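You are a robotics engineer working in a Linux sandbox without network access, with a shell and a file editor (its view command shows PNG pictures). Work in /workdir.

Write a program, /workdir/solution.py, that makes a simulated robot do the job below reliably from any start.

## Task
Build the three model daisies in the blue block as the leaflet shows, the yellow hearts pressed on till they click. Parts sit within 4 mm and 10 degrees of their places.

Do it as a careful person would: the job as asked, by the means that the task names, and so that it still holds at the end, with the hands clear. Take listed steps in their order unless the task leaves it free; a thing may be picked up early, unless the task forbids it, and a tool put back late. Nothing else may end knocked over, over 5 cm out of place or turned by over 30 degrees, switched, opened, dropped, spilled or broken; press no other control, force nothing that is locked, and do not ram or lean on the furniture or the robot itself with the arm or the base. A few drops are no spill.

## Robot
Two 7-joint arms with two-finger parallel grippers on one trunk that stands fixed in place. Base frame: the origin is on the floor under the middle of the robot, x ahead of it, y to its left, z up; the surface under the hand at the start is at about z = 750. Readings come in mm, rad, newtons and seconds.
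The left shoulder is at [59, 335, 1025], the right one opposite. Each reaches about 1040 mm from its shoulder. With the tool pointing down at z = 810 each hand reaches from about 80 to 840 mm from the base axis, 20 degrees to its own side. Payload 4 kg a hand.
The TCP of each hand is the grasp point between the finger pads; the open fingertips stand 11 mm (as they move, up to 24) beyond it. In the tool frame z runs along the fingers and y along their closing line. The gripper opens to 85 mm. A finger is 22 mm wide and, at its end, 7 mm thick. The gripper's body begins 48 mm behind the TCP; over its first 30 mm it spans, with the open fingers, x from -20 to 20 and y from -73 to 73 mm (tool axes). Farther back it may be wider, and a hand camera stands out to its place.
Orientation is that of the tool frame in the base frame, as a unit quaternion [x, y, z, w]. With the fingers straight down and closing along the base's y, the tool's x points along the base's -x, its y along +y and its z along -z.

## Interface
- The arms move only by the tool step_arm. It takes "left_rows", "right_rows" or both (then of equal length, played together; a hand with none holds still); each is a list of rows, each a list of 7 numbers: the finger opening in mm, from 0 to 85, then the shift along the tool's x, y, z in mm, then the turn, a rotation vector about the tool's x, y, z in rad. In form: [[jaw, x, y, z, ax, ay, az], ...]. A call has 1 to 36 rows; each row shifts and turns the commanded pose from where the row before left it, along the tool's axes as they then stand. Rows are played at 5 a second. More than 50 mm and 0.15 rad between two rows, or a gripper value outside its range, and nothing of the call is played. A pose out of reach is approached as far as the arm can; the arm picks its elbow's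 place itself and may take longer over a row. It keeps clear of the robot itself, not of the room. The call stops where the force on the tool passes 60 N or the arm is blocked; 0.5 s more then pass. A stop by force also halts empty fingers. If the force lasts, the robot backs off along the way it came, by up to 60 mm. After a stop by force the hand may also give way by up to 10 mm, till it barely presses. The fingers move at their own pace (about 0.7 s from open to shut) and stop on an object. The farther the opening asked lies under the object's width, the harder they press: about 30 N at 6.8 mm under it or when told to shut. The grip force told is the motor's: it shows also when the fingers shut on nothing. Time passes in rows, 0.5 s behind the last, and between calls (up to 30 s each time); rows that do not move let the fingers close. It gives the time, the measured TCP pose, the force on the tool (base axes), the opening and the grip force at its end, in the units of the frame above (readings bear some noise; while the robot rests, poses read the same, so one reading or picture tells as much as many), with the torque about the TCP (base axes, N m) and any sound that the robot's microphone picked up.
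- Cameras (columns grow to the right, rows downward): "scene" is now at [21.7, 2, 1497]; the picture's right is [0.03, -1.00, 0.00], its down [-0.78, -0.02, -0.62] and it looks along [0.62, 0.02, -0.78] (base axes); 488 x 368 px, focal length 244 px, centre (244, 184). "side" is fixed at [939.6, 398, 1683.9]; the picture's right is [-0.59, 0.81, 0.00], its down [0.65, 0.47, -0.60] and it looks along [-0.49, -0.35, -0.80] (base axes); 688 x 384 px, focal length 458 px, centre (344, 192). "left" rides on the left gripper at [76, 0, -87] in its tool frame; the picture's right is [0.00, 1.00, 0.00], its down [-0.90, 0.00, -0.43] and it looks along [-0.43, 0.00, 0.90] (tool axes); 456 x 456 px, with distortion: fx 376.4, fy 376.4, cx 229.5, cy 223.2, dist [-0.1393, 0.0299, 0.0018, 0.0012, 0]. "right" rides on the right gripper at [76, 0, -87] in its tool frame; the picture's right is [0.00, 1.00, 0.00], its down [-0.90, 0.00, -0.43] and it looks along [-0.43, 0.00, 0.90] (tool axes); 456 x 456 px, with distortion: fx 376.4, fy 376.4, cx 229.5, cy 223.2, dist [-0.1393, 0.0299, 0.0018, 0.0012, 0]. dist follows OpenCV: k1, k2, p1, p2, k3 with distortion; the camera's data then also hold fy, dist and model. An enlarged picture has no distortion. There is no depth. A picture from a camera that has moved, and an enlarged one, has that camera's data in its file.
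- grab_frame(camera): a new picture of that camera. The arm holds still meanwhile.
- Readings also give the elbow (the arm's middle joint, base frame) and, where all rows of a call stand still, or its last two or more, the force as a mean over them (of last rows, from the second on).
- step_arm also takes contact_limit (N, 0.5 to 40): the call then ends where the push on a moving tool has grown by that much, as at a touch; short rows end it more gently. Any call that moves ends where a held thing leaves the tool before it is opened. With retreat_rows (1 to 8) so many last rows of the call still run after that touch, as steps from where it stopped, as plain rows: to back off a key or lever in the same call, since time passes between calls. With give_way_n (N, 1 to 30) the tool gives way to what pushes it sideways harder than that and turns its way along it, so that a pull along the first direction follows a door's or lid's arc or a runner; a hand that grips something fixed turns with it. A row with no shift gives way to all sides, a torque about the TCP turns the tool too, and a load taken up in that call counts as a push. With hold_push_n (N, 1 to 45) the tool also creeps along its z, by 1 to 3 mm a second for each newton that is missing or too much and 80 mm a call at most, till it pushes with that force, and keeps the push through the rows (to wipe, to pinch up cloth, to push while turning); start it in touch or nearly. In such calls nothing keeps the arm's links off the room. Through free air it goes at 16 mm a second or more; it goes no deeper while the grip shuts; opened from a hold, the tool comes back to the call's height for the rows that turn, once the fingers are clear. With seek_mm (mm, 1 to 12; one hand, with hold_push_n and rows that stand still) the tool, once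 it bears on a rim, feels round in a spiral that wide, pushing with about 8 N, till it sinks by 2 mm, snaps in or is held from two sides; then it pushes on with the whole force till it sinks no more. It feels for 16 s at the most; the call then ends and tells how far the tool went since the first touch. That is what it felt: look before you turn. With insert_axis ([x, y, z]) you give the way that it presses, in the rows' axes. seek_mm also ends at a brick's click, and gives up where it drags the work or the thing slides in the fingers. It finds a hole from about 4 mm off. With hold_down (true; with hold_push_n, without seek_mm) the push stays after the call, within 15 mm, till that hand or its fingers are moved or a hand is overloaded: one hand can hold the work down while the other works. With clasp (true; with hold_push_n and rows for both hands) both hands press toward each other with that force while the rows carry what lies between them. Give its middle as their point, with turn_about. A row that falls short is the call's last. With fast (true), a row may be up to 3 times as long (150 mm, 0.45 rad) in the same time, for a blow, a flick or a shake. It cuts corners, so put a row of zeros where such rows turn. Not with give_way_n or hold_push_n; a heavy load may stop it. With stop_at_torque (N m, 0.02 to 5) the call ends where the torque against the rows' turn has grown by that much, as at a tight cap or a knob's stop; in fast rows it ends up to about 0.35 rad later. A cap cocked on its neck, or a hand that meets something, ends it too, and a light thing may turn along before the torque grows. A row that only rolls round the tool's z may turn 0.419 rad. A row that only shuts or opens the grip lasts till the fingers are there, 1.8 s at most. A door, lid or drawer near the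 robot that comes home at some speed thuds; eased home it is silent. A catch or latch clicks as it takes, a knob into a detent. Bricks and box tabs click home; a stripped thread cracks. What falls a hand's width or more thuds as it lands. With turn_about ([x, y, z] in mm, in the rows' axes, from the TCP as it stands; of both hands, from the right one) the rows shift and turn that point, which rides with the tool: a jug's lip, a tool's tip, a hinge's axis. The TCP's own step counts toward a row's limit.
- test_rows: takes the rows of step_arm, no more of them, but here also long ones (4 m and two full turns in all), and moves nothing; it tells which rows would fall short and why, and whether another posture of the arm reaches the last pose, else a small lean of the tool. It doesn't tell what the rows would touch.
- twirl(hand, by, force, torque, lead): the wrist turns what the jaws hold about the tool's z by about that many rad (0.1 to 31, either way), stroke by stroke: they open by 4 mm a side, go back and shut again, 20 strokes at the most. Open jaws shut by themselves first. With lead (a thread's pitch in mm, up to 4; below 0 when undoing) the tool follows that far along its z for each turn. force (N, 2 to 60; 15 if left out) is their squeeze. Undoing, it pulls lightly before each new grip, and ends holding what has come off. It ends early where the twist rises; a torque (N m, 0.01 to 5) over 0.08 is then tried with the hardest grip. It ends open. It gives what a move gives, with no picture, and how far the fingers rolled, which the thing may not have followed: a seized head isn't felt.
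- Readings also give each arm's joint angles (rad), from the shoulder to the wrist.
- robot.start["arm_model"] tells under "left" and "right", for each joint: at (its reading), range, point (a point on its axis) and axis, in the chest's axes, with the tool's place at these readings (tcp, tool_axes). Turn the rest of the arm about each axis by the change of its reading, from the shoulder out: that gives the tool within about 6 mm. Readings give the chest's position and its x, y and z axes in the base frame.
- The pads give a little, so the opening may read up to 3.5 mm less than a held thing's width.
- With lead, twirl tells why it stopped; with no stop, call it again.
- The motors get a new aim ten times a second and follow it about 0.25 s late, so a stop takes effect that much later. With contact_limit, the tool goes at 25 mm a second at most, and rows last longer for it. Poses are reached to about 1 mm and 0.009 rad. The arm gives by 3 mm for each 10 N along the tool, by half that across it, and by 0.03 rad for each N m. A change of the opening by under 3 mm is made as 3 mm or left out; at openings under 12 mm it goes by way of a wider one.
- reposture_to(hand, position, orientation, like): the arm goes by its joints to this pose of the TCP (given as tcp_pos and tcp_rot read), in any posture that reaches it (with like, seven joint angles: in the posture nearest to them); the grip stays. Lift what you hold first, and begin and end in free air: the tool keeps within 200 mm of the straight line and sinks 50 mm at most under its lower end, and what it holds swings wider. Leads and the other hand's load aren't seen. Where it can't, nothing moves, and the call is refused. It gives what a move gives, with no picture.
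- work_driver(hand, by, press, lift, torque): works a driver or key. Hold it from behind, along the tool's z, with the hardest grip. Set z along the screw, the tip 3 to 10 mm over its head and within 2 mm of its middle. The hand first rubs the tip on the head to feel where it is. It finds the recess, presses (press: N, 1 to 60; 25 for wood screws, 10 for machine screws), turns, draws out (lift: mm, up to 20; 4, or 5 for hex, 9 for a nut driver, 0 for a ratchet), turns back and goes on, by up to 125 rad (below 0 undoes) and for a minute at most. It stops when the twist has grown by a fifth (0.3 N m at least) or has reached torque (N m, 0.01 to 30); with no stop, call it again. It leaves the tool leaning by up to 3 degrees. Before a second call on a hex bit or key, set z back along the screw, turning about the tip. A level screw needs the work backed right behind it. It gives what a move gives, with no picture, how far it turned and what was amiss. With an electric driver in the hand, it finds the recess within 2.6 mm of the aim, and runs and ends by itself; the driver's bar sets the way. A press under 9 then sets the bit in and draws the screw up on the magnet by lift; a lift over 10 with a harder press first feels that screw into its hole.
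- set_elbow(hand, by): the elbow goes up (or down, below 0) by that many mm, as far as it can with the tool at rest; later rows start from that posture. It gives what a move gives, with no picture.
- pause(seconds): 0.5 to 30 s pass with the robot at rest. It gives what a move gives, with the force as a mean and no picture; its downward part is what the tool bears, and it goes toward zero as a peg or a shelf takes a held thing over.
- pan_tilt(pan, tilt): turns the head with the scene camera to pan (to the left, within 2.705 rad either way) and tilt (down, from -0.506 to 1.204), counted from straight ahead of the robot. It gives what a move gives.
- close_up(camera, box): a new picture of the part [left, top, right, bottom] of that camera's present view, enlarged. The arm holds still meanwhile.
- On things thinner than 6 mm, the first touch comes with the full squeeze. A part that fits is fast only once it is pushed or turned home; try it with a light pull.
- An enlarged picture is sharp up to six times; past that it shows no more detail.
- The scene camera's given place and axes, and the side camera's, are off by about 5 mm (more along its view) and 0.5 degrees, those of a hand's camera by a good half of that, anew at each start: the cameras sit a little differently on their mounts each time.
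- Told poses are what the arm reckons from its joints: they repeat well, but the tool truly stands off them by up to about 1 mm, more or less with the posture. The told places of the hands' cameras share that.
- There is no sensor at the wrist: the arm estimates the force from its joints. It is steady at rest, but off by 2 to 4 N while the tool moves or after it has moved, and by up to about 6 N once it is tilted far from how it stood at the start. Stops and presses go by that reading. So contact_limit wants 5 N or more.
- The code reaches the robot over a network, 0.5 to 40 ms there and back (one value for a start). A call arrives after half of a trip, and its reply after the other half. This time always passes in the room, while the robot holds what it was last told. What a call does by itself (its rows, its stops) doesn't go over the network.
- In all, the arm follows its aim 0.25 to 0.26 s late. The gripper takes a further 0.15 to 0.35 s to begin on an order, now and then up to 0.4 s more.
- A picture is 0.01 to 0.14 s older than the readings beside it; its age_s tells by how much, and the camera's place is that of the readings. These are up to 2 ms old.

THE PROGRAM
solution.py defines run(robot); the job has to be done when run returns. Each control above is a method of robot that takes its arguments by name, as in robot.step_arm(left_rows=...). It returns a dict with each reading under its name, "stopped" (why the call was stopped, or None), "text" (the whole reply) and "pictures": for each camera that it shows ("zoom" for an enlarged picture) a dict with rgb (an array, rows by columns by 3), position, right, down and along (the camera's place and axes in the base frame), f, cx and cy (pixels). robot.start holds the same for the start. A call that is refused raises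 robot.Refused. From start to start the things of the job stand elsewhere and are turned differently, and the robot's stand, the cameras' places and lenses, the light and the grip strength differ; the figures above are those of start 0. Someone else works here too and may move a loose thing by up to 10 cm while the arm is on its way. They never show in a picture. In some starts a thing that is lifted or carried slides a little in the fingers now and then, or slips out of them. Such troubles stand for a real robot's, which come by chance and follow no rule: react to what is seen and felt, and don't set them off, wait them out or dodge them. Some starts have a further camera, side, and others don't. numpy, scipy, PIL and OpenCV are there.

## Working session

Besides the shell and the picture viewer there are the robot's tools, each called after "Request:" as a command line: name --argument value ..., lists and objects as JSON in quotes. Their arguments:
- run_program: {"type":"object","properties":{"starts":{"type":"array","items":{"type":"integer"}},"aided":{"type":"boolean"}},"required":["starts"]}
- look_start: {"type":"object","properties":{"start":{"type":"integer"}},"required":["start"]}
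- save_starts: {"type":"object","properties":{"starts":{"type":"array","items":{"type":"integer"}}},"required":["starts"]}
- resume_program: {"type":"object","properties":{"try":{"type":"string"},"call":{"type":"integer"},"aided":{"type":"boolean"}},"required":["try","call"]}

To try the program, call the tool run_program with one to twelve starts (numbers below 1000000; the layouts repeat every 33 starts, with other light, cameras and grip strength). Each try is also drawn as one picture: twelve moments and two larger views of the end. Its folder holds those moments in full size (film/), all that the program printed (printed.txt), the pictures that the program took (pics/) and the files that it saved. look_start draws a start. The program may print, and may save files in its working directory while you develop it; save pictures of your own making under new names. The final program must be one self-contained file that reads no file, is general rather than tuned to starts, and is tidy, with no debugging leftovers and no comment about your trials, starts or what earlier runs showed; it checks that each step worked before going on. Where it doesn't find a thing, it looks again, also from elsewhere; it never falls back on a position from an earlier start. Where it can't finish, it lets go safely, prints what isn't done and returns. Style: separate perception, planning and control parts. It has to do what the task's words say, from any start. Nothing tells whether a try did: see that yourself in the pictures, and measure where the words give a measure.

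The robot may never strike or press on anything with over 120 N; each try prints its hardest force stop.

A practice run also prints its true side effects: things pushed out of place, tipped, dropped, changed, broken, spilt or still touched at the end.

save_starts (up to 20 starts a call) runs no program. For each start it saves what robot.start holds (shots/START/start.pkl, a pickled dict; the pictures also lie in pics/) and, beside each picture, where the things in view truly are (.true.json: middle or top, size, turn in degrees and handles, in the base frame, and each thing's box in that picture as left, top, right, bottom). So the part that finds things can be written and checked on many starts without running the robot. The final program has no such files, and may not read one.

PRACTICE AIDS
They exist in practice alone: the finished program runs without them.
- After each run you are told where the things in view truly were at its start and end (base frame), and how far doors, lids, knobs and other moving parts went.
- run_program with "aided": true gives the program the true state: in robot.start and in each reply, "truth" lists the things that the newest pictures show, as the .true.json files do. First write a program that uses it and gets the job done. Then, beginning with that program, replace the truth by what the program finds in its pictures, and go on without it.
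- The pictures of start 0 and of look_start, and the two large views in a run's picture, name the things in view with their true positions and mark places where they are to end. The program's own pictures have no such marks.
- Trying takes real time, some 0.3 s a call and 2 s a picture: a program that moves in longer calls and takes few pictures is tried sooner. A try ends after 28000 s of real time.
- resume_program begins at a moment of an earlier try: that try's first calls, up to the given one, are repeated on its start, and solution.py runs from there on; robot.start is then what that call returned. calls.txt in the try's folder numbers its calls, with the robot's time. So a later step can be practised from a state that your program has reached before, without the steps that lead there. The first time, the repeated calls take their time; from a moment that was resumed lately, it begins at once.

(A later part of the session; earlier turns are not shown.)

```bash
cd /workdir && cat src/00_head.py src/05_shapes.py src/10_view.py
```

```text
"""Build three model daisies in the blue block: stems, leaf pairs, calyxes, petal rings, hearts.

Lengths are in mm, poses are 4 x 4 matrices in the base frame. A part's own frame has its origin in
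the middle of its underside and z along its hole or shaft.
The file has five parts: geometry, perception, planning, control and the job itself.
"""
import itertools
from dataclasses import dataclass, field

import cv2
import numpy as np
from scipy.optimize import least_squares
from scipy.spatial.transform import Rotation

# ======================================================================================================
# Geometry
# ======================================================================================================

UP = np.array([0.0, 0.0, 1.0])
TOOL_DOWN = np.diag([-1.0, 1.0, -1.0])
TABLE_Z = 750.0
BOARD_Z = TABLE_Z + 12.0


class Setback(Exception):
    """A step didn't work; the caller may look again and retry."""


def unit(v):
    return np.asarray(v, float) / np.linalg.norm(v)


def turn(axis, degrees):
    return Rotation.from_rotvec(unit(axis) * np.radians(degrees)).as_matrix()


def make_pose(rotation=None, position=(0.0, 0.0, 0.0)):
    pose = np.eye(4)
    if rotation is not None:
        pose[:3, :3] = rotation
    pose[:3, 3] = position
    return pose


def moved(pose, shift):
    return make_pose(pose[:3, :3], pose[:3, 3] + shift)


def carry(pose, points):
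    """Points given in a pose's frame, expressed in the frame that the pose is given in."""
    return np.asarray(points, float) @ pose[:3, :3].T + pose[:3, 3]


def inverse(pose):
    return make_pose(pose[:3, :3].T, -pose[:3, :3].T @ pose[:3, 3])


def angle_between(a, b):
    return np.degrees(np.arctan2(np.linalg.norm(np.cross(a, b)), np.dot(a, b)))


def swing(a, b):
    """The shortest rotation that takes direction a to direction b."""
    axis = np.cross(a, b)
    if np.linalg.norm(axis) < 1e-9:
        axis = np.cross(a, [0.6, 0.8, 0.0])
    return turn(axis, angle_between(a, b))


def heading(degrees):
    return np.array([np.cos(np.radians(degrees)), np.sin(np.radians(degrees)), 0.0])


def azimuth(v):
    return np.degrees(np.arctan2(v[1], v[0]))


def hand_rotation(yaw, tilt):
    """The hand points down and leans by tilt toward the heading yaw; its camera is on top if tilt > 0."""
    return turn(UP, yaw) @ TOOL_DOWN @ turn([0, 1, 0], tilt)


def grid(*axes):
    return np.array(list(itertools.product(*axes)), float)


def span(low, high, step):
    return np.linspace(low, high, int(np.ceil(abs(high - low) / step)) + 1)


CAMERA_MOUNT = make_pose(np.array([[0, 1, 0], [-0.9024, 0, -0.4309], [-0.4309, 0, 0.9024]]).T, [76.3, 0, -87])
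PAD_HALF, PAD_TIP, PAD_BACK = 11.0, 24.3, -13.2     # finger pads in the tool frame, jaws nearly shut


# ======================================================================================================
# The kit
# ======================================================================================================

def lathe(*profile, sides=36):
    """The corners of a convex turned solid, from (radius, z) pairs."""
    return np.array([r * heading(a) + z * UP for r, z in profile for a in np.arange(sides) * 360 / sides])


def balls(points, radius):
    """Obstacles are kept as balls: rows of x, y, z and radius."""
    points = np.reshape(points, (-1, 3))
    return np.c_[points, np.full(len(points), float(radius))]


def rod(a, b, radius):
    """Balls along a line."""
    count = int(np.linalg.norm(np.subtract(b, a)) / max(3.0, 0.6 * radius)) + 2
    return balls(np.linspace(a, b, count), radius)


@dataclass(eq=False)
class Shape:
    """A kind of thing, made up of convex solids."""
    name: str
    colour: str
    solids: list
    width: float = 0.0                          # between the pads
    bands: tuple = ()                           # stretches of the axis that the pads may hold
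    seat: float = 0.0                           # how far its underside ends under the stem's tip
    marks: tuple = ()                           # dark patches on it: their corners, and the way that they face
    finger_floor: float = -np.inf               # the fingers must stay this far over its underside
    ragged: float = 0.0                         # how far its true outline strays from that of the solids
    is_round: bool = True

    def __post_init__(self):
        self.points = np.vstack(self.solids)
        self.bounds = (self.points.min(0), self.points.max(0))
        self.height = self.bounds[1][2]
        self.radius = np.linalg.norm(self.points[:, :2], axis=1).max()
        self.middle = UP * self.height / 2


def mouths(radius, height):
    return (lathe((radius, height)), UP), (lathe((radius + 0.3, 0)), -UP)


def wing_solids():
    """Both wings of a leaf pair, in short slices; each rib is distance from the hub's axis, half width, z."""
    ribs = [(6, 3.2, 2.8), (10, 3.9, 5.2), (13.4, 6.4, 6.9), (17, 6.0, 7.9), (20.7, 8.1, 8.2), (24, 6.2, 7.9),
            (27.9, 7.7, 6.8), (31, 4.8, 5.3), (35, 4.2, 3.1), (37.2, 1.0, 1.6)]
    sections = [grid([x], (-w, w), (z - 0.5, z + 0.5)) for x, w, z in ribs]
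    return [np.vstack(pair) * (side, 1, 1) for side in (1, -1) for pair in zip(sections, sections[1:])]


def stem_shape(size, length):
    shoulder, collar = length - CALYX.seat, length - LEAF.seat
    solids = [lathe((2.0, 0), (3.5, 2), (3.5, shoulder), sides=24),
              lathe((3.5, collar - 6.5), (6, collar - 2), (6, collar), sides=24),
              lathe((2, shoulder), (2, length - 2), (1.1, length), sides=24)]
    spots = [spot for spot in (length - 60, length - 139) if 60 < spot < 125]
    return Shape(f"{size} stem", "green", solids, 7.0, tuple((spot - 14, spot + 14) for spot in spots))


LEAF = Shape("leaf pair", "green", [lathe((7, 0), (7, 14))] + wing_solids(), 14.0, ((0.5, 14),), 82.0,
             mouths(3.9, 14), is_round=False)
CALYX = Shape("calyx", "green", [lathe((7.2, 0), (8.9, 2), (8.9, 11))], 17.8, ((2, 11),), 26.0,
              mouths(2.3, 11))
RING = Shape("petal ring", "white", [lathe((28.7, 1), (28.7, 2.5)), lathe((6.5, 0), (6.5, 12))], 13.0, ((3, 12),), 15.0,
             mouths(2.3, 12), finger_floor=4.3, ragged=1.8)
HEART = Shape("heart", "yellow", [lathe((11, 0), (11, 10.5), (9.7, 13), (6.5, 15), (0, 16))], 22.0, ((0, 11),), 11.0,
              ((lathe((7.3, 0)), -UP),))
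FITTINGS = (LEAF, CALYX, RING, HEART)           # in the leaflet's order
STEMS = (stem_shape("short", 141), stem_shape("tall", 211), stem_shape("medium", 176))
HOLES = (78.0, 0.0, -78.0)                      # along the block, from its left end: one for each of STEMS
HOLE_DEPTH = 27.5
BLOCK = Shape("block", "blue", [np.vstack([grid((-118 + a, 118 - a), (-42 + b, 42 - b), (c, 34 - c))
                                           for a, b, c in ((0, 3, 3), (3, 0, 3), (3, 3, 0), (1.3, 1.3, 1.3))])],
              is_round=False)
LEAFLET = Shape("leaflet", "white", [carry(make_pose(turn((1, 0, 0), 27)), grid((-213, 213), (-1, 0), (0, 290)))])
REST_HEIGHT, REST_PLACES = 16.0, (36, 114)      # a stem lies this high over the board, on rests this far from its tip


@dataclass(eq=False)
class Part:
    shape: Shape
    pose: np.ndarray

    @property
    def middle(self):
        return carry(self.pose, self.shape.middle)

    @property
    def tilt(self):
        return angle_between(self.pose[:3, 2], UP)

    @property
    def lowest(self):
        return carry(self.pose, self.shape.points)[:, 2].min()

    @property
    def balls(self):
        shape = self.shape
        if shape in STEMS:
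            collar = shape.height - LEAF.seat - 3
            local = [rod(3.5 * UP, (shape.height - CALYX.seat - 2) * UP, 3.5), balls(collar * UP, 6),
                     rod((shape.height - CALYX.seat) * UP, (shape.height - 2) * UP, 2)]
        elif shape is BLOCK:
            local = [balls(grid(span(-114, 114, 7), span(-38, 38, 7), [30]), 4)]
        elif shape is RING:
            local = [balls(lathe(*((r, 1) for r in (10, 15, 20, 25, 29))), 2), balls(5.5 * UP, 6.5)]
        elif shape is LEAF:
            local = [balls(shape.points, 0.5)]
        else:
            local = [balls(lathe((shape.radius - 3, 3), (shape.radius - 3, shape.height - 3), sides=10), 3)]
        local = np.vstack(local)
        return np.c_[carry(self.pose, local[:, :3]), local[:, 3]]


@dataclass(eq=False)
class Daisy:
    """One of the three flowers: its hole and the parts that it has so far, the stem first."""
    stem: Shape
    along: float
    parts: list = field(default_factory=list)

    def seat(self, shape):
        """The pose of a fitting that sits in its place, but for its turn about the stem."""
        return self.parts[0].pose @ make_pose(None, (self.stem.height - shape.seat) * UP)


class Scene:
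    """What is known of the things on the table."""

    def __init__(self):
        self.block = None
        self.board = None                       # corners of its top
        self.loose = []
        self.daisies = [Daisy(stem, along) for stem, along in zip(STEMS, HOLES)]
        self.fixtures = {"stand": np.vstack([rod((60, side * 330, 740), (60, side * 330, 1000), 62) for side in (1, -1)]
                                            + [rod((0, 0, 740), (0, 0, 1560), 60)])}

    def hole(self, daisy):
        """The pose of a stem that stands in the daisy's hole."""
        return self.block.pose @ make_pose(None, (daisy.along, 0, BLOCK.height - HOLE_DEPTH))

    def obstacles(self, without=()):
        things = [self.block] + self.loose + [part for daisy in self.daisies for part in daisy.parts]
        return np.vstack([t.balls for t in things if t is not None and t not in without] + list(self.fixtures.values()))


# ======================================================================================================
# Perception: pictures, and fitting a shape to their edges
# ======================================================================================================

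COLOURS = {     # from the logarithms of red, green and blue: a measure that is high on the thing, and a clear step in it
    "green": (lambda r, g, b: np.minimum(g - r, g - b), 0.2),
    "yellow": (lambda r, g, b: r - b, 0.35),
    "blue": (lambda r, g, b: b - r, 0.2),
    "white": (lambda r, g, b: b, 0.15),
    "dark": (lambda r, g, b: -g, 0.3),
}


class View:
    """An undistorted picture with its camera. Hidden marks the pixels that the hand itself takes up."""

    def __init__(self, picture, camera=None):
        self.rgb = np.asarray(picture["rgb"])
        self.f = picture["f"]
        self.centre = np.array([picture["cx"], picture["cy"]]) - 0.5
        told = make_pose(np.column_stack([picture[k] for k in ("right", "down", "along")]), picture["position"])
        self.camera = told if camera is None else camera
        self.hidden = np.zeros(self.rgb.shape[:2], np.uint8)
        self._layers = {}

    def layer(self, colour):
        if colour not in self._layers:
            logs = np.log(cv2.GaussianBlur(self.rgb.astype(np.float32), (0, 0), 0.9) + 7)
            self._layers[colour] = COLOURS[colour][0](*logs.transpose(2, 0, 1))
        return self._layers[colour]

    def scale(self, points):
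        """Pixels for each mm at these points."""
        return self.f / np.maximum((np.asarray(points) - self.camera[:3, 3]) @ self.camera[:3, 2], 5.0)

    def project(self, points):
        return self.centre + self.scale(points)[..., None] * ((np.asarray(points) - self.camera[:3, 3]) @ self.camera[:3, :2])

    def rays(self, pixels):
        offsets = (np.asarray(pixels, float) - self.centre) / self.f
        return offsets @ self.camera[:3, :2].T + self.camera[:3, 2]

    def on_plane(self, pixels, z):
        rays = self.rays(pixels)
        return self.camera[:3, 3] + rays * (z - self.camera[2, 3]) / np.minimum(rays[..., 2:], -0.02)

    def cover(self, solids):
        """The mask of convex solids."""
        mask = np.zeros_like(self.hidden)
        for solid in solids:
            cv2.fillConvexPoly(mask, cv2.convexHull(np.int32(self.project(solid) * 8)), 1, shift=3)
        return mask


def sample(image, pixels, outside=None):
    """Values of an image at pixels in an array of shape (rows, columns, 2)."""
    border = cv2.BORDER_REPLICATE if outside is None else cv2.BORDER_CONSTANT
    return cv2.remap(image, np.float32(pixels), None, cv2.INTER_LINEAR, borderMode=border, borderValue=outside or 0)


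def along_polygon(view, corners, spacing):
    """Points along a convex polygon in space, a spacing in pixels apart, and its outward normals in the picture."""
    pixels = view.project(corners)
    order = cv2.convexHull(np.float32(pixels), returnPoints=False)[:, 0]
    order = np.r_[order, order[0]]
    sides = np.diff(pixels[order], axis=0)
    lengths = np.linalg.norm(sides, axis=1) + 1e-9
    marks = np.r_[0, np.cumsum(lengths)]
    places = np.arange(spacing / 2, marks[-1], spacing)
    index = np.searchsorted(marks, places) - 1
    share = ((places - marks[index]) / lengths[index])[:, None]
    points = (1 - share) * corners[order[index]] + share * corners[order[index + 1]]
    return points, (sides[:, ::-1] * (1, -1) / lengths[:, None])[index]


def expected_edges(shape, pose, view, spacing=4.0):
    """The edges that a shape should show in a view: points, outward normals and the colour within."""
    solids = [carry(pose, solid) for solid in shape.solids]
    points, normals = map(np.vstack, zip(*(along_polygon(view, solid, spacing) for solid in solids)))
    edges = [(points, normals, shape.colour, view.cover(solids) | view.hidden)]
    for corners, facing in shape.marks:
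        if unit(view.camera[:3, 3] - carry(pose, corners.mean(0))) @ pose[:3, :3] @ facing > 0.3:
            edges.append((*along_polygon(view, carry(pose, corners), spacing / 2), "dark", view.hidden))
    for points, normals, colour, blocked in edges:
        if len(points):
            free = sample(blocked, [view.project(points) + 2.5 * normals], outside=1)[0] == 0
            if free.any():
                yield points[free], normals[free], colour


def find_edges(view, points, normals, colour, reach):
    """For each expected edge point: how many mm farther out the edge truly is, and how clear it is (0 to 1)."""
    scale = view.scale(points)[:, None]
    step = max(0.75, reach * np.median(scale) / 16)
    count, gap = int(np.ceil(reach * np.median(scale) / step)) + 1, max(1, round(2 / step))
    offsets = np.arange(-count - gap, count + gap + 1) * step
    pixels = view.project(points)[:, None] + offsets[:, None] * normals[:, None]
    profile, hidden = sample(view.layer(colour), pixels), sample(view.hidden, pixels, outside=1)
    fall = (profile[:, :-2 * gap] - profile[:, 2 * gap:]) * ((hidden[:, :-2 * gap] | hidden[:, 2 * gap:]) == 0)
    offsets = offsets[gap:-gap]
    rows = np.arange(len(points))
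    best = np.argmax(fall * (1 - 0.5 * (offsets / offsets[-1]) ** 2), axis=1).clip(1, 2 * count - 1)
    before, peak, after = (fall[rows, best + k] for k in (-1, 0, 1))
    nudge = np.clip((after - before) / np.maximum(2 * (2 * peak - before - after), 1e-6), -0.5, 0.5)
    clarity = np.clip(1.3 * peak / COLOURS[colour][1] - 0.3, 0, 1) * (peak >= np.maximum(before, after))
    return (offsets[best] + nudge * step) / scale[:, 0], clarity


def freedom(turns=(), shifts=()):
    """The ways in which a pose may give: axes with degrees, and directions with mm, that it is likely to be off by."""
    return np.array([np.r_[unit(axis) * np.radians(size), 0, 0, 0] for axis, size in turns]
                    + [np.r_[0, 0, 0, unit(way) * size] for way, size in shifts]).T


def fit(sights, pose, pivot, ways, reaches):
    """Move a thing from a first pose till its edges lie on those seen. Sights are pairs of a shape and a view.

    The edges are sought within each of the reaches in turn. Returns the pose and the share of edges that agree.
    """
    amounts, fitted, support = np.zeros(ways.shape[1]), pose, 0.0
    for reach in np.repeat(reaches, 2):
        slopes, misses, clarities, slacks = [], [], [], []
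        for shape, view in sights:
            for points, normals, colour in expected_edges(shape, fitted, view):
                slack = shape.ragged if colour == shape.colour else 0.0
                miss, clarity = find_edges(view, points, normals, colour, reach + 1.5 * slack)
                aside = ((view.project(points) - view.centre) * normals).sum(1, keepdims=True) / view.f
                push = normals @ view.camera[:3, :2].T - aside * view.camera[:3, 2]
                slopes.append(np.c_[np.cross(points - pivot - ways[3:] @ amounts, push), push] @ ways)
                misses.append(miss)
                clarities.append(clarity)
                slacks.append(np.full(len(miss), slack))
        if not slopes:
            return pose, 0.0
        slopes, misses, clarities, slacks = map(np.concatenate, (slopes, misses, clarities, slacks))
        change = np.zeros_like(amounts)
        for strictness in (1.0, 0.5, 0.3):
            left = (misses - slopes @ change) / (strictness * reach + slacks)
            weights = clarities / (1 + left ** 2) ** 2 / (0.7 + slacks) ** 2
            change = np.linalg.solve(slopes.T @ (weights[:, None] * slopes) + np.eye(len(amounts)),
                                     slopes.T @ (weights * misses) - amounts)
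        amounts = amounts + change
        rotation = Rotation.from_rotvec(ways[:3] @ amounts).as_matrix()
        fitted = make_pose(rotation, pivot + ways[3:] @ amounts - rotation @ pivot) @ pose
        support = np.mean(clarities * np.exp(-((misses - slopes @ change) / (0.6 + 1.7 * slacks)) ** 2))
    return fitted, support
```

```bash
cd /workdir && cat src/15_survey.py src/20_locate.py
```

```text
# ======================================================================================================
# Perception: what lies where on the table
# ======================================================================================================

WORK_AREA = np.array([[110.0, -620.0], [900.0, 620.0]])


class Overhead:
    """Views laid out on a plane just over the board, one pixel to the mm; rows run along x, columns along y."""

    def __init__(self, views, area, masked=()):
        self.corner = np.r_[np.round(area[0]), BOARD_Z + 4]
        points = self.corner + np.stack([*np.indices(np.int32(area[1] - area[0])), np.zeros(np.int32(area[1] - area[0]))], 2)
        rgb, inset = np.full(points.shape, 120, np.uint8), np.zeros(points.shape[:2])
        for view in views:
            pixels = view.project(points)
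            hidden = cv2.dilate(view.cover(masked) | view.hidden, np.ones((7, 7)))
            margin = np.minimum(pixels, np.array(hidden.shape[::-1]) - 1 - pixels).min(2) * (sample(hidden, pixels) == 0)
            smooth = cv2.GaussianBlur(view.rgb, (0, 0), 0.35 * max(1.0, view.scale(points.mean((0, 1)))))
            rgb[margin > inset] = sample(smooth, pixels)[margin > inset]
            inset = np.maximum(inset, margin)
        self.seen = inset > 0
        self.red, self.green, self.blue = np.log(cv2.GaussianBlur(rgb.astype(np.float32), (0, 0), 0.7) + 7).transpose(2, 0, 1)

    def blobs(self, mask, least_area, opening=2):
        """The connected patches of a mask as arrays of points, the largest first."""
        mask = cv2.morphologyEx(np.uint8(mask & self.seen), cv2.MORPH_OPEN, np.ones((opening, opening)))
        count, labels, stats, _ = cv2.connectedComponentsWithStats(mask)
        large = sorted((i for i in range(1, count) if stats[i, 4] >= least_area), key=lambda i: -stats[i, 4])
        return [self.corner + np.pad(np.argwhere(labels == i), ((0, 0), (0, 1))) for i in large]


def bounding_box(points):
    """The tightest rectangle round points on a level: its pose, with x along it, its length and its width."""
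    centre, (length, width), angle = cv2.minAreaRect(np.float32(points[:, :2]))
    if length < width:
        length, width, angle = width, length, angle + 90
    return make_pose(turn(UP, angle % 180), (*centre, points[0, 2])), length, width


def slide_into_place(part, views, reaches, give=12.0, twist=5.0):
    """Fit a thing that stands flat. Returns the share of its edges that agree."""
    ways = freedom([(UP, twist)], [((1, 0, 0), give), ((0, 1, 0), give)])
    part.pose, support = fit([(part.shape, view) for view in views], part.pose, part.middle, ways, reaches)
    return support


def spot_block(overhead, views):
    for blob in overhead.blobs((overhead.blue - overhead.red > 0.22) & (overhead.blue > overhead.green), 9000, 5):
        pose, length, _ = bounding_box(blob)
        if 215 < length < 290:
            sight = unit(pose[:3, 3] - views[0].camera[:3, 3])
            block = Part(BLOCK, make_pose(pose[:3, :3], pose[:3, 3] + sight * 13 / sight[2]))
            block.pose[2, 3] = BOARD_Z
            if slide_into_place(block, views, (10, 5, 3)) > 0.2:
                return block
    return None


def spot_board(overhead, block):
    """The wooden board round the block."""
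    warmth = overhead.red - overhead.blue
    row, column = np.int32(block.middle - overhead.corner)[:2]
    around = warmth[max(0, row - 150):row + 30, max(0, column - 230):column + 230]
    wood = np.percentile(around, 60)
    for blob in overhead.blobs((warmth > wood - 0.2) & (warmth < wood + 0.5), 40000, 9):
        if np.linalg.norm(blob - block.middle, axis=1).min() < 110:
            pose, length, width = bounding_box(blob)
            solid = grid((-length / 2, length / 2), (-width / 2, width / 2), (0, BOARD_Z - TABLE_Z))
            return Part(Shape("board", "yellow", [solid]), make_pose(pose[:3, :3], (*pose[:2, 3], TABLE_Z))), wood
    return None, wood


def spot_leaflet(overhead, views, board, wood):
    """The leaflet, by its foot: the largest pale patch on the board."""
    pale = (np.abs(overhead.red - overhead.blue - wood + 0.45) < 0.22) & overhead.seen
    points = carry(inverse(board.pose), overhead.corner + np.pad(np.argwhere(pale), ((0, 0), (0, 1))))
    pale[pale] = np.all(np.abs(points[:, :2]) < board.shape.bounds[1][:2] - 12, axis=1)
    blobs = overhead.blobs(cv2.morphologyEx(np.uint8(pale), cv2.MORPH_CLOSE, np.ones((9, 9))) > 0, 6000, 5)
    if not blobs:
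        return None
    along, back = carry(inverse(board.pose), blobs[0])[:, :2].T * [[1], [-1]]
    rows = np.round(back - back.min()).astype(int)
    foot = back.min() + np.argmax(np.bincount(rows) > 150)
    ends = np.percentile(along[(back > foot) & (back < foot + 15)], (0, 100))
    leaflet = Part(LEAFLET, board.pose @ make_pose(None, (ends.mean(), -foot, BOARD_Z - TABLE_Z)))
    slide_into_place(leaflet, views, (10, 5, 3))
    return leaflet


def lying(shape, middle, yaw):
    """A part as it most likely lies: a stem on its rests, anything else upright."""
    rotation = turn(UP, yaw) @ turn((0, 1, 0), 90 if shape in STEMS else 0)
    height = REST_HEIGHT if shape in STEMS else shape.height / 2
    return Part(shape, make_pose(rotation, (*middle[:2], BOARD_Z + height) - rotation @ shape.middle))


def spot_coloured(overhead, eye):
    """The green and yellow parts on an overhead map that was seen from the place eye."""
    red, green, blue = overhead.red, overhead.green, overhead.blue
    parts = []
    for blob in overhead.blobs(np.minimum(green - red, green - blue) > 0.2, 70):
        pose, length, width = bounding_box(blob)
        middle, yaw = pose[:3, 3], azimuth(np.linalg.svd(blob - blob.mean(0), full_matrices=False)[2][0])
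        if length > 120 and len(blob) < 10.5 * length:
            nearer = (BOARD_Z + REST_HEIGHT - middle[2]) / (eye[2] - middle[2])
            shape = min(STEMS, key=lambda stem: abs(stem.height - length * (1 - nearer)))
            parts.append(lying(shape, middle + nearer * (eye - middle), yaw))
        elif length > 38 and len(blob) > 250:
            parts.append(lying(LEAF, blob.mean(0), yaw))
        elif length <= 38 and width > 8:
            parts.append(lying(CALYX, middle, 0))
    for blob in overhead.blobs((green - blue > 0.9) & (red > green), 130, 4):
        if len(blob) < 1300:
            parts.append(lying(HEART, blob.mean(0), 0))
    return parts


def spot_rings(overhead):
    """Pale discs with the lines of petals in them, the clearest first."""
    rows, columns = np.indices((81, 81)) - 40
    radius, sector = np.hypot(rows, columns), np.int32(np.arctan2(rows, columns) % (2 * np.pi) / (np.pi / 4))

    def mean(image, where):
        return cv2.filter2D(np.float32(image), -1, np.float32(where / where.sum()))

    inner = mean(overhead.blue, radius < 20)
    steps = np.sort([inner - mean(overhead.blue, (radius > 33) & (radius < 38) & (sector == k)) for k in range(8)], axis=0)
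    grain = mean(np.abs(overhead.blue - cv2.GaussianBlur(overhead.blue, (0, 0), 2.5)), radius < 17)
    tint = mean(np.abs(overhead.red - overhead.blue) + np.abs(overhead.red - overhead.green), radius < 20)
    score = np.minimum(steps[1] + 0.5 * steps[2:5].mean(0), 20 * grain) * (tint < 0.42) * (mean(overhead.seen, radius < 22) > 0.97)
    ranking = cv2.GaussianBlur(np.float32(score + steps.mean(0)), (0, 0), 3) * (score > 0.12)
    parts = []
    while ranking.max() > 0.25 and len(parts) < 4:
        row, column = np.unravel_index(ranking.argmax(), ranking.shape)
        parts.append(lying(RING, overhead.corner + (row, column, 0), 0))
        cv2.circle(ranking, (int(column), int(row)), 42, 0, -1)
    return parts


def spot_parts(views, area, masked):
    overhead = Overhead(views, area, masked)
    return spot_coloured(overhead, np.mean([view.camera[:3, 3] for view in views], axis=0)) + spot_rings(overhead)


# ======================================================================================================
# Perception: close looks
# ======================================================================================================

PAD_FACES = {0.0: (0.78, 5.83, -13.0, 21.45), 40.0: (22.06, 27.28, -14.47, 19.77)}    # by opening: y from, to, z from, to


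def camera_mount(views):
    """How a hand's camera truly sits, from views of its own pads (by opening) with the camera in the tool's frame."""
    sights = []
    for opening, (inner, outer, back, tip) in PAD_FACES.items():
        faces, tips = ([grid([PAD_HALF], (side * inner, side * outer), z) for side in (1, -1)]
                       for z in ((back, tip - 3), (tip - 2.5, tip)))
        sights.append((Shape("pads", "white", faces, marks=[(end, (1, 0, 0)) for end in tips]), views[opening]))
    eye, across = CAMERA_MOUNT[:3, 3], CAMERA_MOUNT[:3, :2]
    ways = freedom((), [(way, 4) for way in across.T])
    pose = max((fit(sights[:1], make_pose(None, across @ shift), eye, ways, (2.5, 1.2))
                for shift in grid(*[span(-7, 7, 3.5)] * 2)), key=lambda result: result[1])[0]
    ways = freedom([(axis, 0.35) for axis in np.eye(3)], [(way, 4) for way in np.eye(3)])
    pose = fit(sights[:1], pose, eye, ways, (1.0,))[0]
    pose, support = fit(sights, pose, eye, ways, (1.0, 0.6, 0.4))
    if support < 0.4:
        raise Setback("a camera doesn't make out its own fingers")
    return inverse(pose) @ CAMERA_MOUNT


def likely_rotations(part):
    """The ways in which a part may have come to rest."""
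    shape, rotation = part.shape, part.pose[:3, :3]
    if shape in STEMS:
        return [rotation, turn(UP, 180) @ rotation]
    if shape is LEAF:
        return [turn(UP, azimuth(rotation[:, 0])) @ turn((1, 0, 0), roll) for roll in (0, 180, 90, -90)]
    tipped = [] if shape is RING else [turn(heading(yaw), tilt) for yaw in range(0, 360, 45) for tilt in (70, 115)]
    return [np.eye(3), turn((1, 0, 0), 180)] + tipped


def free_fit(shape, pose, views, reaches, tilt=20.0, shift=8.0):
    axes = pose[:3, :3].T[:2 if shape.is_round else 3]
    ways = freedom([(axis, tilt) for axis in axes], [(way, shift) for way in np.eye(3)])
    return fit([(shape, view) for view in views], pose, carry(pose, shape.middle), ways, reaches)


def levelled(part, views):
    """The part laid exactly flat where it lies nearly so, and turned about its axis so that its y is level."""
    shape, rotation = part.shape, part.pose[:3, :3]
    rest = min((0, 90, 180), key=lambda tilt: abs(tilt - part.tilt))
    is_flat = abs(rest - part.tilt) < (7 if shape in (CALYX, HEART) else 3.5) and shape not in STEMS
    if shape.is_round:
        rotation = turn(UP, azimuth(rotation[:, 2])) @ turn((0, 1, 0), rest if is_flat else part.tilt)
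    elif is_flat and rest != 90:
        rotation = swing(rotation[:, 2], UP * np.sign(rotation[2, 2])) @ rotation
    pose = make_pose(rotation, part.middle - rotation @ shape.middle)
    if is_flat:
        ways = freedom([(UP, 3 if rest == 90 or not shape.is_round else 1e-3)], [(way, 2) for way in np.eye(3)])
        pose = fit([(shape, view) for view in views], pose, part.middle, ways, (1.2, 0.8))[0]
    return Part(shape, pose)


def locate_part(guess, views):
    """The part near a guess, from views from above and from the side, or None."""
    shape = guess.shape
    poses = [make_pose(rotation, guess.middle - rotation @ shape.middle) for rotation in likely_rotations(guess)]
    starts = [moved(pose, sink * UP) for pose in poses for sink in (0, -11)]
    rough = sorted((free_fit(shape, pose, views, (7, 3.5, 2)) for pose in starts), key=lambda result: -result[1])
    pose, support = max((free_fit(shape, pose, views, (2, 1.2, 0.8)) for pose, _ in rough[:5]), key=lambda result: result[1])
    part = levelled(Part(shape, pose), views)
    part.support = support
    return part if support > 0.4 and TABLE_Z - 5 < part.lowest < BOARD_Z + 45 else None
```

```bash
cd /workdir && cat src/30_plan.py src/35_grasp.py
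```

```text
# ======================================================================================================
# Planning: arm postures, clearance, routes
# ======================================================================================================

ROW_SHIFT, ROW_TURN = 45.0, 0.135
HOME_JOINTS = np.array([0.1, 0.45, -0.1, 1.7, 0.05, 1.0, 0.3])       # the arms mirror each other
PARK_JOINTS = np.array([-0.65, 0.12, 0.0, 1.58, 0.0, 1.44, 0.75])
JOINT_LOW = np.array([-2.2, -0.3, -2.4, 0.25, -2.8, 0.15, -2.95])
JOINT_HIGH = np.array([2.2, 1.9, 2.4, 2.48, 2.8, 2.0, 2.95])
JOINT_SLACK = np.array([0.5, 0.3, 0.5, 0.5, 0.5, 0.35, 0.35])


def to_station(pose):
    """A tool pose as position, lean and twist about the vertical: six numbers that interpolate well."""
    lean = swing(-UP, pose[:3, 2])
    twist = np.radians(azimuth((lean.T @ pose[:3, :3] @ TOOL_DOWN)[:, 0]))
    return np.r_[pose[:3, 3], Rotation.from_matrix(lean).as_rotvec()[:2], twist]


def to_poses(stations):
    flat = np.reshape(stations, (-1, 6))
    rotation = Rotation.from_rotvec(np.c_[flat[:, 3:5], np.zeros(len(flat))]) * Rotation.from_rotvec(flat[:, 5:] * UP)
    poses = np.tile(np.eye(4), (len(flat), 1, 1))
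    poses[:, :3, :3] = rotation.as_matrix() @ TOOL_DOWN
    poses[:, :3, 3] = flat[:, :3]
    return poses.reshape(np.shape(stations)[:-1] + (4, 4))


def near_twist(station, twist):
    """The same station, its twist counted so that it lies nearest to the given one."""
    return np.r_[station[:5], twist + (station[5] - twist + np.pi) % (2 * np.pi) - np.pi]


def leg_rows(corners, shift=ROW_SHIFT):
    """How many rows each leg of a route takes, not rounded."""
    legs = np.diff(corners, axis=0)
    return np.maximum(np.linalg.norm(legs[:, :3], axis=1) / shift, np.linalg.norm(legs[:, 3:], axis=1) / ROW_TURN)


def along_route(corners, shift=ROW_SHIFT, share=1.0):
    """Stations one row (or a share of a row) apart, without the first corner."""
    counts = np.maximum(1, np.ceil(leg_rows(corners, shift) / share).astype(int))
    return np.vstack([np.linspace(a, b, n + 1)[1:] for a, b, n in zip(corners, corners[1:], counts)])


def evenly(corners, count):
    marks = np.r_[0, np.cumsum(leg_rows(corners) + 1e-6)]
    return np.column_stack([np.interp(np.linspace(0, marks[-1], count + 1)[1:], marks, c) for c in np.transpose(corners)])


class Kinematics:
    """Foresees an arm's postures: it follows the tool with the least joint motion."""

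    def __init__(self, start, side):
        model = start["arm_model"][side]
        chest = make_pose(np.transpose(start["chest axes"]), start["chest position"])
        self.zero = np.array(model["at"])
        self.points = carry(chest, model["point"])
        self.axes = np.array([unit(chest[:3, :3] @ a) for a in model["axis"]])
        self.tool = chest @ make_pose(np.transpose(model["tool_axes"]), model["tcp"])
        self.skews = np.array([np.cross(np.eye(3), a) for a in self.axes])

    def forward(self, joints):
        """Tool poses, joint places and joint axes for a batch of postures."""
        rotation, shift = np.tile(np.eye(3), (len(joints), 1, 1)), np.zeros((len(joints), 3))
        points, axes = [], []
        for angle, point, axis, skew in zip((joints - self.zero).T, self.points, self.axes, self.skews):
            points.append(rotation @ point + shift)
            axes.append(rotation @ axis)
            angle = angle[:, None, None]
            rotation = rotation @ (np.eye(3) + np.sin(angle) * skew + (1 - np.cos(angle)) * (skew @ skew))
            shift = points[-1] - rotation @ point
        poses = np.tile(np.eye(4), (len(joints), 1, 1))
        poses[:, :3, :3], poses[:, :3, 3] = rotation, shift
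        return poses @ self.tool, np.stack(points, 1), np.stack(axes, 1)

    def _correct(self, joints, goals):
        poses, points, axes = self.forward(joints)
        jacobian = np.concatenate([np.cross(axes, poses[:, None, :3, 3] - points) / 1000, axes], 2).transpose(0, 2, 1)
        twist = 0.5 * np.cross(poses[:, :3, :3], goals[:, :3, :3], axis=1).sum(2)
        error = np.c_[(goals[:, :3, 3] - poses[:, :3, 3]) / 1000, twist]
        gram = jacobian @ jacobian.transpose(0, 2, 1) + 2e-5 * np.eye(6)
        change = (jacobian.transpose(0, 2, 1) @ np.linalg.solve(gram, error[..., None]))[..., 0]
        return joints + np.clip(change, -0.5, 0.5), np.linalg.norm(error, axis=1)

    def follow(self, joints, paths):
        """Postures along a batch of pose sequences, and their ease: 1 is comfortable, under 0 out of reach."""
        joints = np.tile(joints, (len(paths), 1))
        postures, ease = [], []
        for goals in paths.transpose(1, 0, 2, 3):
            for _ in range(3):
                joints, miss = self._correct(joints, goals)
            room = (np.minimum(joints - JOINT_LOW, JOINT_HIGH - joints) / JOINT_SLACK).min(1)
            postures.append(joints)
            ease.append(np.where(miss < 0.004, np.minimum(room, 1.0), -1.0))
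        return np.stack(postures, 1), np.stack(ease, 1)

    def typical(self, poses):
        """The posture and ease that the arm has at each pose when it comes from its home posture."""
        home = to_station(self.forward(HOME_JOINTS[None])[0][0])
        goals = np.array([near_twist(to_station(p), home[5]) for p in poses])
        shares = np.linspace(0, 1, 15)[1:, None]
        postures, ease = self.follow(HOME_JOINTS, to_poses(home + shares * (goals - home)[:, None]))
        return postures[:, -1], ease[:, -1]


def finger_boxes(opening):
    """Both fingers as boxes (low corner, high corner) in the tool frame."""
    inner = opening / 2
    short = max(0.0, 57.5 - np.sqrt(57.5 ** 2 - (inner - 5.5) ** 2) - 1.0)
    boxes = [((-PAD_HALF, inner, PAD_BACK), (PAD_HALF, inner + 7.5, PAD_TIP - short)),
             ((-8.5, inner + 7, PAD_BACK), (8.5, inner + 15, 19 - short)),
             ((-19.5, inner, -30), (19.5, inner + 30, PAD_BACK)),
             ((-19.5, min(inner, 8), -50), (19.5, min(inner + 46, 73), -30))]
    return boxes + [((lo[0], -hi[1], lo[2]), (hi[0], -lo[1], hi[2])) for lo, hi in boxes]


HAND_BOXES = [((-20, -70, -80), (20, 70, -48)), ((-36, -45, -140), (36, 45, -98)), ((-20, -55, -100), (20, 55, -80)),
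              ((-54, -16, -118), (-28, 16, -80)), ((36, -14, -122), (97, 14, -80)),
              ((30, -47, -163), (78, 47, -136)), ((-42, -42, -350), (42, 42, -140))]
BOX_CORNERS = grid((-1, 1), (-1, 1), (-1, 1))


class Body:
    """Boxes that ride with the tool: fingers, hand, wrist and what the fingers hold."""

    def __init__(self, boxes, frames=None):
        low, high = np.array(boxes, float).transpose(1, 0, 2)
        frames = [np.eye(4)] * len(boxes) if frames is None else frames
        self.frames = np.array([f @ make_pose(None, c) for f, c in zip(frames, (low + high) / 2)])
        self.halves = (high - low) / 2
        self.corners = np.vstack([carry(f, BOX_CORNERS * h) for f, h in zip(self.frames, self.halves)])

    @classmethod
    def of_hand(cls, opening, load=None, load_pose=None):
        boxes = finger_boxes(opening) + HAND_BOXES
        if load is None:
            return cls(boxes)
        return cls(boxes + [load.bounds], [np.eye(4)] * len(boxes) + [load_pose])

    def gap(self, pose, balls):
        """The least distance to balls (x, y, z, radius) with the tool at a pose."""
        local = carry(inverse(pose), balls[:, :3])
        near = np.all((local > self.corners.min(0) - 90) & (local < self.corners.max(0) + 90), axis=1)
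        if not near.any():
            return 40.0
        inside = (local[None, near] - self.frames[:, None, :3, 3]) @ self.frames[:, :3, :3]
        beyond = np.abs(inside) - self.halves[:, None]
        distance = np.linalg.norm(np.maximum(beyond, 0), axis=2) + np.minimum(beyond.max(2), 0)
        return min(40.0, (distance - balls[near, 3]).min())

    def lowest(self, pose):
        return (self.corners @ pose[2, :3]).min() + pose[2, 3]


def arm_balls(kinematics, joints):
    """An arm with its hand, as an obstacle for the other arm."""
    poses, points, _ = kinematics.forward(np.array([joints]))
    shoulder, elbow, wrist = points[0][[1, 3, 5]]
    hand = [rod(*carry(poses[0], [a, b]), r) for a, b, r in (
        ((0, 0, 15), (0, 0, -20), 32), ((0, -40, -55), (0, 40, -55), 36), ((0, 0, -100), (0, 0, -310), 55),
        ((70, -25, -150), (70, 25, -150), 30), ((76, 0, -100), (40, 0, -110), 28))]
    return np.vstack([rod(shoulder, elbow, 55), rod(elbow, wrist, 52)] + hand)


def forearm_gap(kinematics, postures, obstacles):
    """The least distance of the forearm to the obstacles and the board, over some postures."""
    points = kinematics.forward(postures)[1]
    elbow, wrist = points[:, 3], points[:, 5]
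    tall = obstacles[obstacles[:, 2] + obstacles[:, 3] > BOARD_Z + 60]
    link = (wrist - elbow)[:, None]
    offset = tall[None, :, :3] - elbow[:, None]
    share = np.clip((offset * link).sum(2) / (link ** 2).sum(2), 0, 1)
    gaps = np.linalg.norm(offset - share[..., None] * link, axis=2) - tall[:, 3]
    return min(gaps.min(), np.minimum(elbow, wrist)[:, 2].min() - BOARD_Z - 50) - 52


def detours(start, goal):
    """Batches of routes between two stations, the plain ones first."""
    yield [[start, goal]]
    arches = []
    for height in max(start[2], goal[2]) + np.array([0, 35, 70, 120, 170, 230]):
        over_start, over_goal = np.r_[start[:2], height, start[3:]], np.r_[goal[:2], height, goal[3:]]
        arches += [[start, over_start, goal], [start, over_goal, goal], [start, over_start, over_goal, goal]]
    yield arches
    random = np.random.default_rng(0)
    for reach in (0.6, 1.0, 1.4):
        batch = []
        for _ in range(70):
            shares = np.sort(random.uniform(-0.15, 1.15, random.integers(1, 4)).clip(0, 1))
            vias = start + shares[:, None] * (goal - start)
            vias[:, :5] += reach * random.normal(size=(len(shares), 5)) * [60, 60, 30, 0.25, 0.25]
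            vias[:, 2] += reach * random.uniform(0, 130)
            batch.append([start, *vias, goal])
        yield batch


def find_route(kinematics, joints, start, goal, body, obstacles):
    """Corners of a free route from one tool pose to another that the arm can follow, or None."""
    floor = min(BOARD_Z + 35, body.lowest(start) - 1, body.lowest(goal) - 1)
    start_gap, goal_gap = body.gap(start, obstacles), body.gap(goal, obstacles)
    first = to_station(start)
    last = near_twist(to_station(goal), first[5])
    ends = [last, last - np.r_[np.zeros(5), np.copysign(2 * np.pi, last[5] - first[5])]]
    present_ease = kinematics.follow(joints, start[None, None])[1][0, 0]
    present_gap = forearm_gap(kinematics, joints[None], obstacles)

    def is_free(route):
        for pose in to_poses(along_route(route, share=0.4)):
            wanted = min(18.0, start_gap - 1 + 0.15 * np.linalg.norm(pose[:3, 3] - start[:3, 3]),
                         goal_gap - 1 + 0.15 * np.linalg.norm(pose[:3, 3] - goal[:3, 3]))
            if body.lowest(pose) < floor or body.gap(pose, obstacles) < wanted:
                return False
        return True

    for batches in zip(*(detours(first, end) for end in ends)):
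        routes = sorted((np.array(r) for batch in batches for r in batch), key=lambda r: leg_rows(r).sum())
        routes = [r for r in routes if abs(r[-1, 5] - first[5]) < 6.0]
        count = int(np.clip(leg_rows(routes[-1]).sum() / 1.5, 4, 45))
        postures, ease = kinematics.follow(joints, to_poses(np.array([evenly(r, count) for r in routes])))
        usable = (ease.min(1) > min(0.0, present_ease - 0.05)) & (ease[:, -1] > 0)
        for index in np.flatnonzero(usable):
            if forearm_gap(kinematics, postures[index], obstacles) > min(10, present_gap - 2) and is_free(routes[index]):
                return routes[index]
    return None


def looking_pose(target, yaw, slant, distance, pitch=0.0):
    """The tool pose whose camera sees the target from a distance, looking toward yaw at a slant from straight down.

    With a pitch the target is seen that many degrees over the picture's middle, away from the fingers.
    """
    rotation = hand_rotation(yaw, 25.5 - slant - pitch)
    sight = np.sin(np.radians(slant)) * heading(yaw) - np.cos(np.radians(slant)) * UP
    return make_pose(rotation, target - distance * sight - rotation @ CAMERA_MOUNT[:3, 3])


# ======================================================================================================
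# Planning: viewpoints, grips and where a part goes
# ======================================================================================================

OPENING = 15.0          # the jaws open by this much more than a part is wide
HOVER = 38.0            # the last look at a part is from this far over the grip
PAD_SPOTS = grid(span(-10, 10, 1), [0], span(8, 29, 0.75))
GRIP_TILTS = (33, 24, 42, 14, 4, -8, -20, -32, -45, -55, 52, 62, -65, 110, 122, 135, 147, -122, -135, -147)


def viewpoints(hand, target, slant, distance, obstacles, yaws=None, pitch=0.0):
    """Tool poses with a free view of the target, and their yaws: the handiest first."""
    yaws = np.arange(0, 360, 20) if yaws is None else np.asarray(yaws, float)
    poses = np.array([looking_pose(target, yaw, slant, distance, pitch) for yaw in yaws])
    postures, ease = hand.kinematics.typical(poses)
    costs = 3 * (1 - ease) + 0.5 * np.abs(postures - hand.joints).sum(1)
    others = obstacles[np.linalg.norm(obstacles[:, :3] - target, axis=1) > 45]
    body = hand.body
    for index in np.argsort(costs):
        pose = poses[index]
        sight = unit(carry(pose, CAMERA_MOUNT[:3, 3]) - target)
        along = np.clip((others[:, :3] - target) @ sight, 0, distance)
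        aside = np.linalg.norm(others[:, :3] - target - along[:, None] * sight, axis=1) - others[:, 3]
        if (ease[index] > 0.15 and body.lowest(pose) > BOARD_Z + 35 and body.gap(pose, obstacles) > 15
                and aside[others[:, 2] > target[2] + 15].min(initial=99) > 12
                and forearm_gap(hand.kinematics, postures[index][None], obstacles) > 20):
            yield pose, yaws[index]


@dataclass
class Destination:
    """Poses in which a part may be let go, with a cost for each; it comes down into them by rise."""
    poses: np.ndarray
    costs: np.ndarray
    rise: float
    hosts: list                                 # what it is meant to touch there
    best_tilt: float = 33.0                     # the hand's camera then looks straight down the hole


def spun(pose, degrees):
    return [pose @ make_pose(turn(UP, d)) for d in degrees]


def daisy_destination(scene, daisy, shape):
    if shape is daisy.stem:
        poses = spun(scene.hole(daisy), range(0, 360, 15))
        return Destination(np.array(poses), np.zeros(len(poses)), HOLE_DEPTH + 12, [scene.block], -45.0)
    seat = daisy.seat(shape)
    if shape is LEAF:
        seat = make_pose(swing(UP, seat[:3, 2]) @ scene.block.pose[:3, :3], seat[:3, 3])
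        options = [(moved(pose, fall * UP), fall / 4) for pose in spun(seat, (0, 180)) for fall in (0, 6, 12)]
    else:
        options = [(pose, 0.0) for pose in spun(seat, range(0, 360, 15))]
    return Destination(*map(np.array, zip(*options)), shape.seat + 10, list(daisy.parts))


def free_spots(scene, part, count):
    """Bare places on the board that both hands reach."""
    obstacles = scene.obstacles(without=[part])
    spots = grid(span(300, 560, 15), span(-260, 260, 15), [BOARD_Z])
    room = np.array([(np.linalg.norm(obstacles[:, :2] - spot[:2], axis=1) - obstacles[:, 3]).min() for spot in spots])
    inside = np.array([cv2.pointPolygonTest(np.float32(scene.board[:, :2]), tuple(spot[:2]), True) for spot in spots])
    spare = np.minimum(room, inside - 20) - part.shape.radius
    merit = np.minimum(spare, 45) - 0.12 * np.linalg.norm(spots[:, :2] - (400, 0), axis=1)
    chosen = []
    for spot in spots[np.argsort(-np.where(spare > 12, merit, merit - 1000))]:
        if len(chosen) < count and all(np.linalg.norm(spot - other) > 70 for other in chosen):
            chosen.append(spot)
    return chosen


def board_destination(scene, part, on_side):
    """Somewhere on the board to take the part anew: upright, or on its side halfway through turning it over."""
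    shape = part.shape
    resting = make_pose(turn((0, 1, 0), 90), (-shape.height / 2, 0, shape.radius)) if on_side else np.eye(4)
    rolls = (0, 180) if on_side else (0,)
    options = [(pose, 0.7 * rank + (0 if shape.is_round else 2 * abs(np.cos(np.radians(yaw)))))
               for rank, spot in enumerate(free_spots(scene, part, 3)) for yaw in range(0, 360, 30)
               for pose in spun(make_pose(turn(UP, yaw), spot) @ resting, rolls)]
    return Destination(*map(np.array, zip(*options)), 25.0, [])


def best_placement(hand, shape, load_pose, destination, scene, carried):
    """The cost and tool pose of the best way to bring a held part to its destination, or None."""
    holding = Body.of_hand(shape.width, shape, load_pose)
    empty = [Body.of_hand(shape.width + extra) for extra in (0, OPENING)]
    poses = destination.poses @ inverse(load_pose)
    falls = np.array([max(0.0, BOARD_Z + 1.5 - empty[0].lowest(pose)) for pose in poses])
    poses[:, 2, 3] += falls
    usable = (falls < 9) & (poses[:, 2, 2] < -0.4)
    if not usable.any():
        return None
    poses, costs = poses[usable], (destination.costs + falls / 3)[usable]
    postures, ease = hand.kinematics.typical(np.array([*poses, *(moved(p, destination.rise * UP) for p in poses)]))
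    ease = ease.reshape(2, -1).min(0)
    costs = costs + 3 * (1 - ease) + 0.15 * np.abs(postures[:len(poses), 6])
    others = scene.obstacles(without=destination.hosts + [carried])
    hosts = np.vstack([host.balls for host in destination.hosts] + [np.zeros((0, 4))])
    best = None
    for index in np.argsort(costs):
        if ease[index] < 0.12 or (best and best[0] < costs[index]):
            continue
        way = [moved(poses[index], height * UP) for height in span(0, destination.rise, 22)]
        gap = min(body.gap(pose, others) for pose in way for body in (holding, empty[1]))
        if (gap > 3 and min(body.gap(pose, hosts) for pose in way for body in empty) > 0.3
                and forearm_gap(hand.kinematics, postures[index][None], others) > 15):
            cost = costs[index] + max(0.0, 20 - gap) / 8
            best = (cost, poses[index]) if best is None or cost < best[0] else best
    return best


def between_pads(part, band, rotation, floor):
    """The tool pose of this rotation that holds a stretch of the part's axis best, and the length in touch."""
    shape, middle = part.shape, np.mean(band)
    axis, centre = rotation.T @ part.pose[:3, 2], carry(part.pose, middle * UP)
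    line = PAD_SPOTS[:, None] + (span(*band, 1) - middle)[:, None] * axis
    margin = np.minimum(PAD_HALF - np.abs(line[..., 0]), PAD_TIP - line[..., 2])
    contact = np.clip(margin / 2, 0, 1).mean(1) * np.ptp(band)
    outer = (shape.width + OPENING) / 2 + 7
    corners = grid((-PAD_HALF, PAD_HALF), (-outer, outer), [PAD_TIP]) - PAD_SPOTS[:, None]
    over_underside = (corners @ axis).min(1) + middle
    over_floor = (corners @ rotation[2]).min(1) + centre[2] - floor
    merit = contact - 0.4 * np.maximum(0, 1.5 - over_underside) + 0.03 * PAD_SPOTS[:, 2] - 0.02 * np.abs(PAD_SPOTS[:, 0])
    index = np.argmax(np.where((over_floor > 1.8) & (over_underside > shape.finger_floor), merit, -99))
    return make_pose(rotation, centre - rotation @ PAD_SPOTS[index]), contact[index]


def way_up(pose):
    """The steepest direction in which the open fingers leave a part without touching it."""
    return unit(UP - pose[2, 1] * pose[:3, 1])


def grips(part, obstacles, best_tilt):
    """Ways to take a part where it lies: cost, tilt of the hand to the part's axis, tool pose."""
    shape = part.shape
    body = Body.of_hand(shape.width + OPENING)
    support = BOARD_Z if part.lowest > BOARD_Z - 4 else TABLE_Z
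    found = []
    for band, tilt, roll in itertools.product(shape.bands, GRIP_TILTS, range(0, 360, 30 if shape.is_round else 180)):
        rotation = part.pose[:3, :3] @ hand_rotation(roll, tilt)
        if abs(rotation[2, 1]) > 0.45 or rotation[2, 2] > -0.48:
            continue
        for floor in support + np.array([0, 2.5, 5, 8, 12]):
            pose, contact = between_pads(part, band, rotation, floor)
            if contact < 3.5 or body.lowest(pose) < support + 0.5:
                break
            gap = min(body.gap(moved(pose, height * way_up(pose)), obstacles) for height in (0, 12, HOVER))
            if gap > 1.5:
                cost = abs(tilt - best_tilt) / 14 + 5 * (1 - contact / np.ptp(band)) + max(0.0, 8 - gap) / 4
                found.append((cost, tilt, pose))
                break
    return found


@dataclass
class Transfer:
    """A hand takes a part, with the part at load_pose in the tool's frame."""
    cost: float
    hand: object
    load_pose: np.ndarray


def plan_transfer(hands, part, destination, scene, near):
    """The best hand and grip for bringing a part to a destination, or None. Near are more obstacles around it."""
    obstacles = np.vstack([scene.obstacles(without=[part]), near])
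    options = grips(part, obstacles, destination.best_tilt)
    if not options:
        return None
    poses = np.array([pose for _, _, pose in options])
    ranked = []
    for hand in hands:
        postures, ease = hand.kinematics.typical(np.array([*poses, *(moved(p, HOVER * UP) for p in poses)]))
        ease = ease.reshape(2, -1).min(0)
        ranked += [(cost + 3 * (1 - e) + 0.15 * abs(posture[6]), hand, tilt, pose, posture)
                   for (cost, tilt, pose), e, posture in zip(options, ease, postures) if e > 0.12]
    best, tried = None, []
    for cost, hand, tilt, pose, posture in sorted(ranked, key=lambda option: option[0]):
        if best and cost > best.cost:
            break
        if tried.count((hand, tilt)) < 2 and forearm_gap(hand.kinematics, posture[None], obstacles) > 15:
            tried.append((hand, tilt))
            load_pose = inverse(pose) @ part.pose
            placement = best_placement(hand, part.shape, load_pose, destination, scene, part)
            if placement and (best is None or cost + placement[0] < best.cost):
                best = Transfer(cost + placement[0], hand, load_pose)
    return best
```

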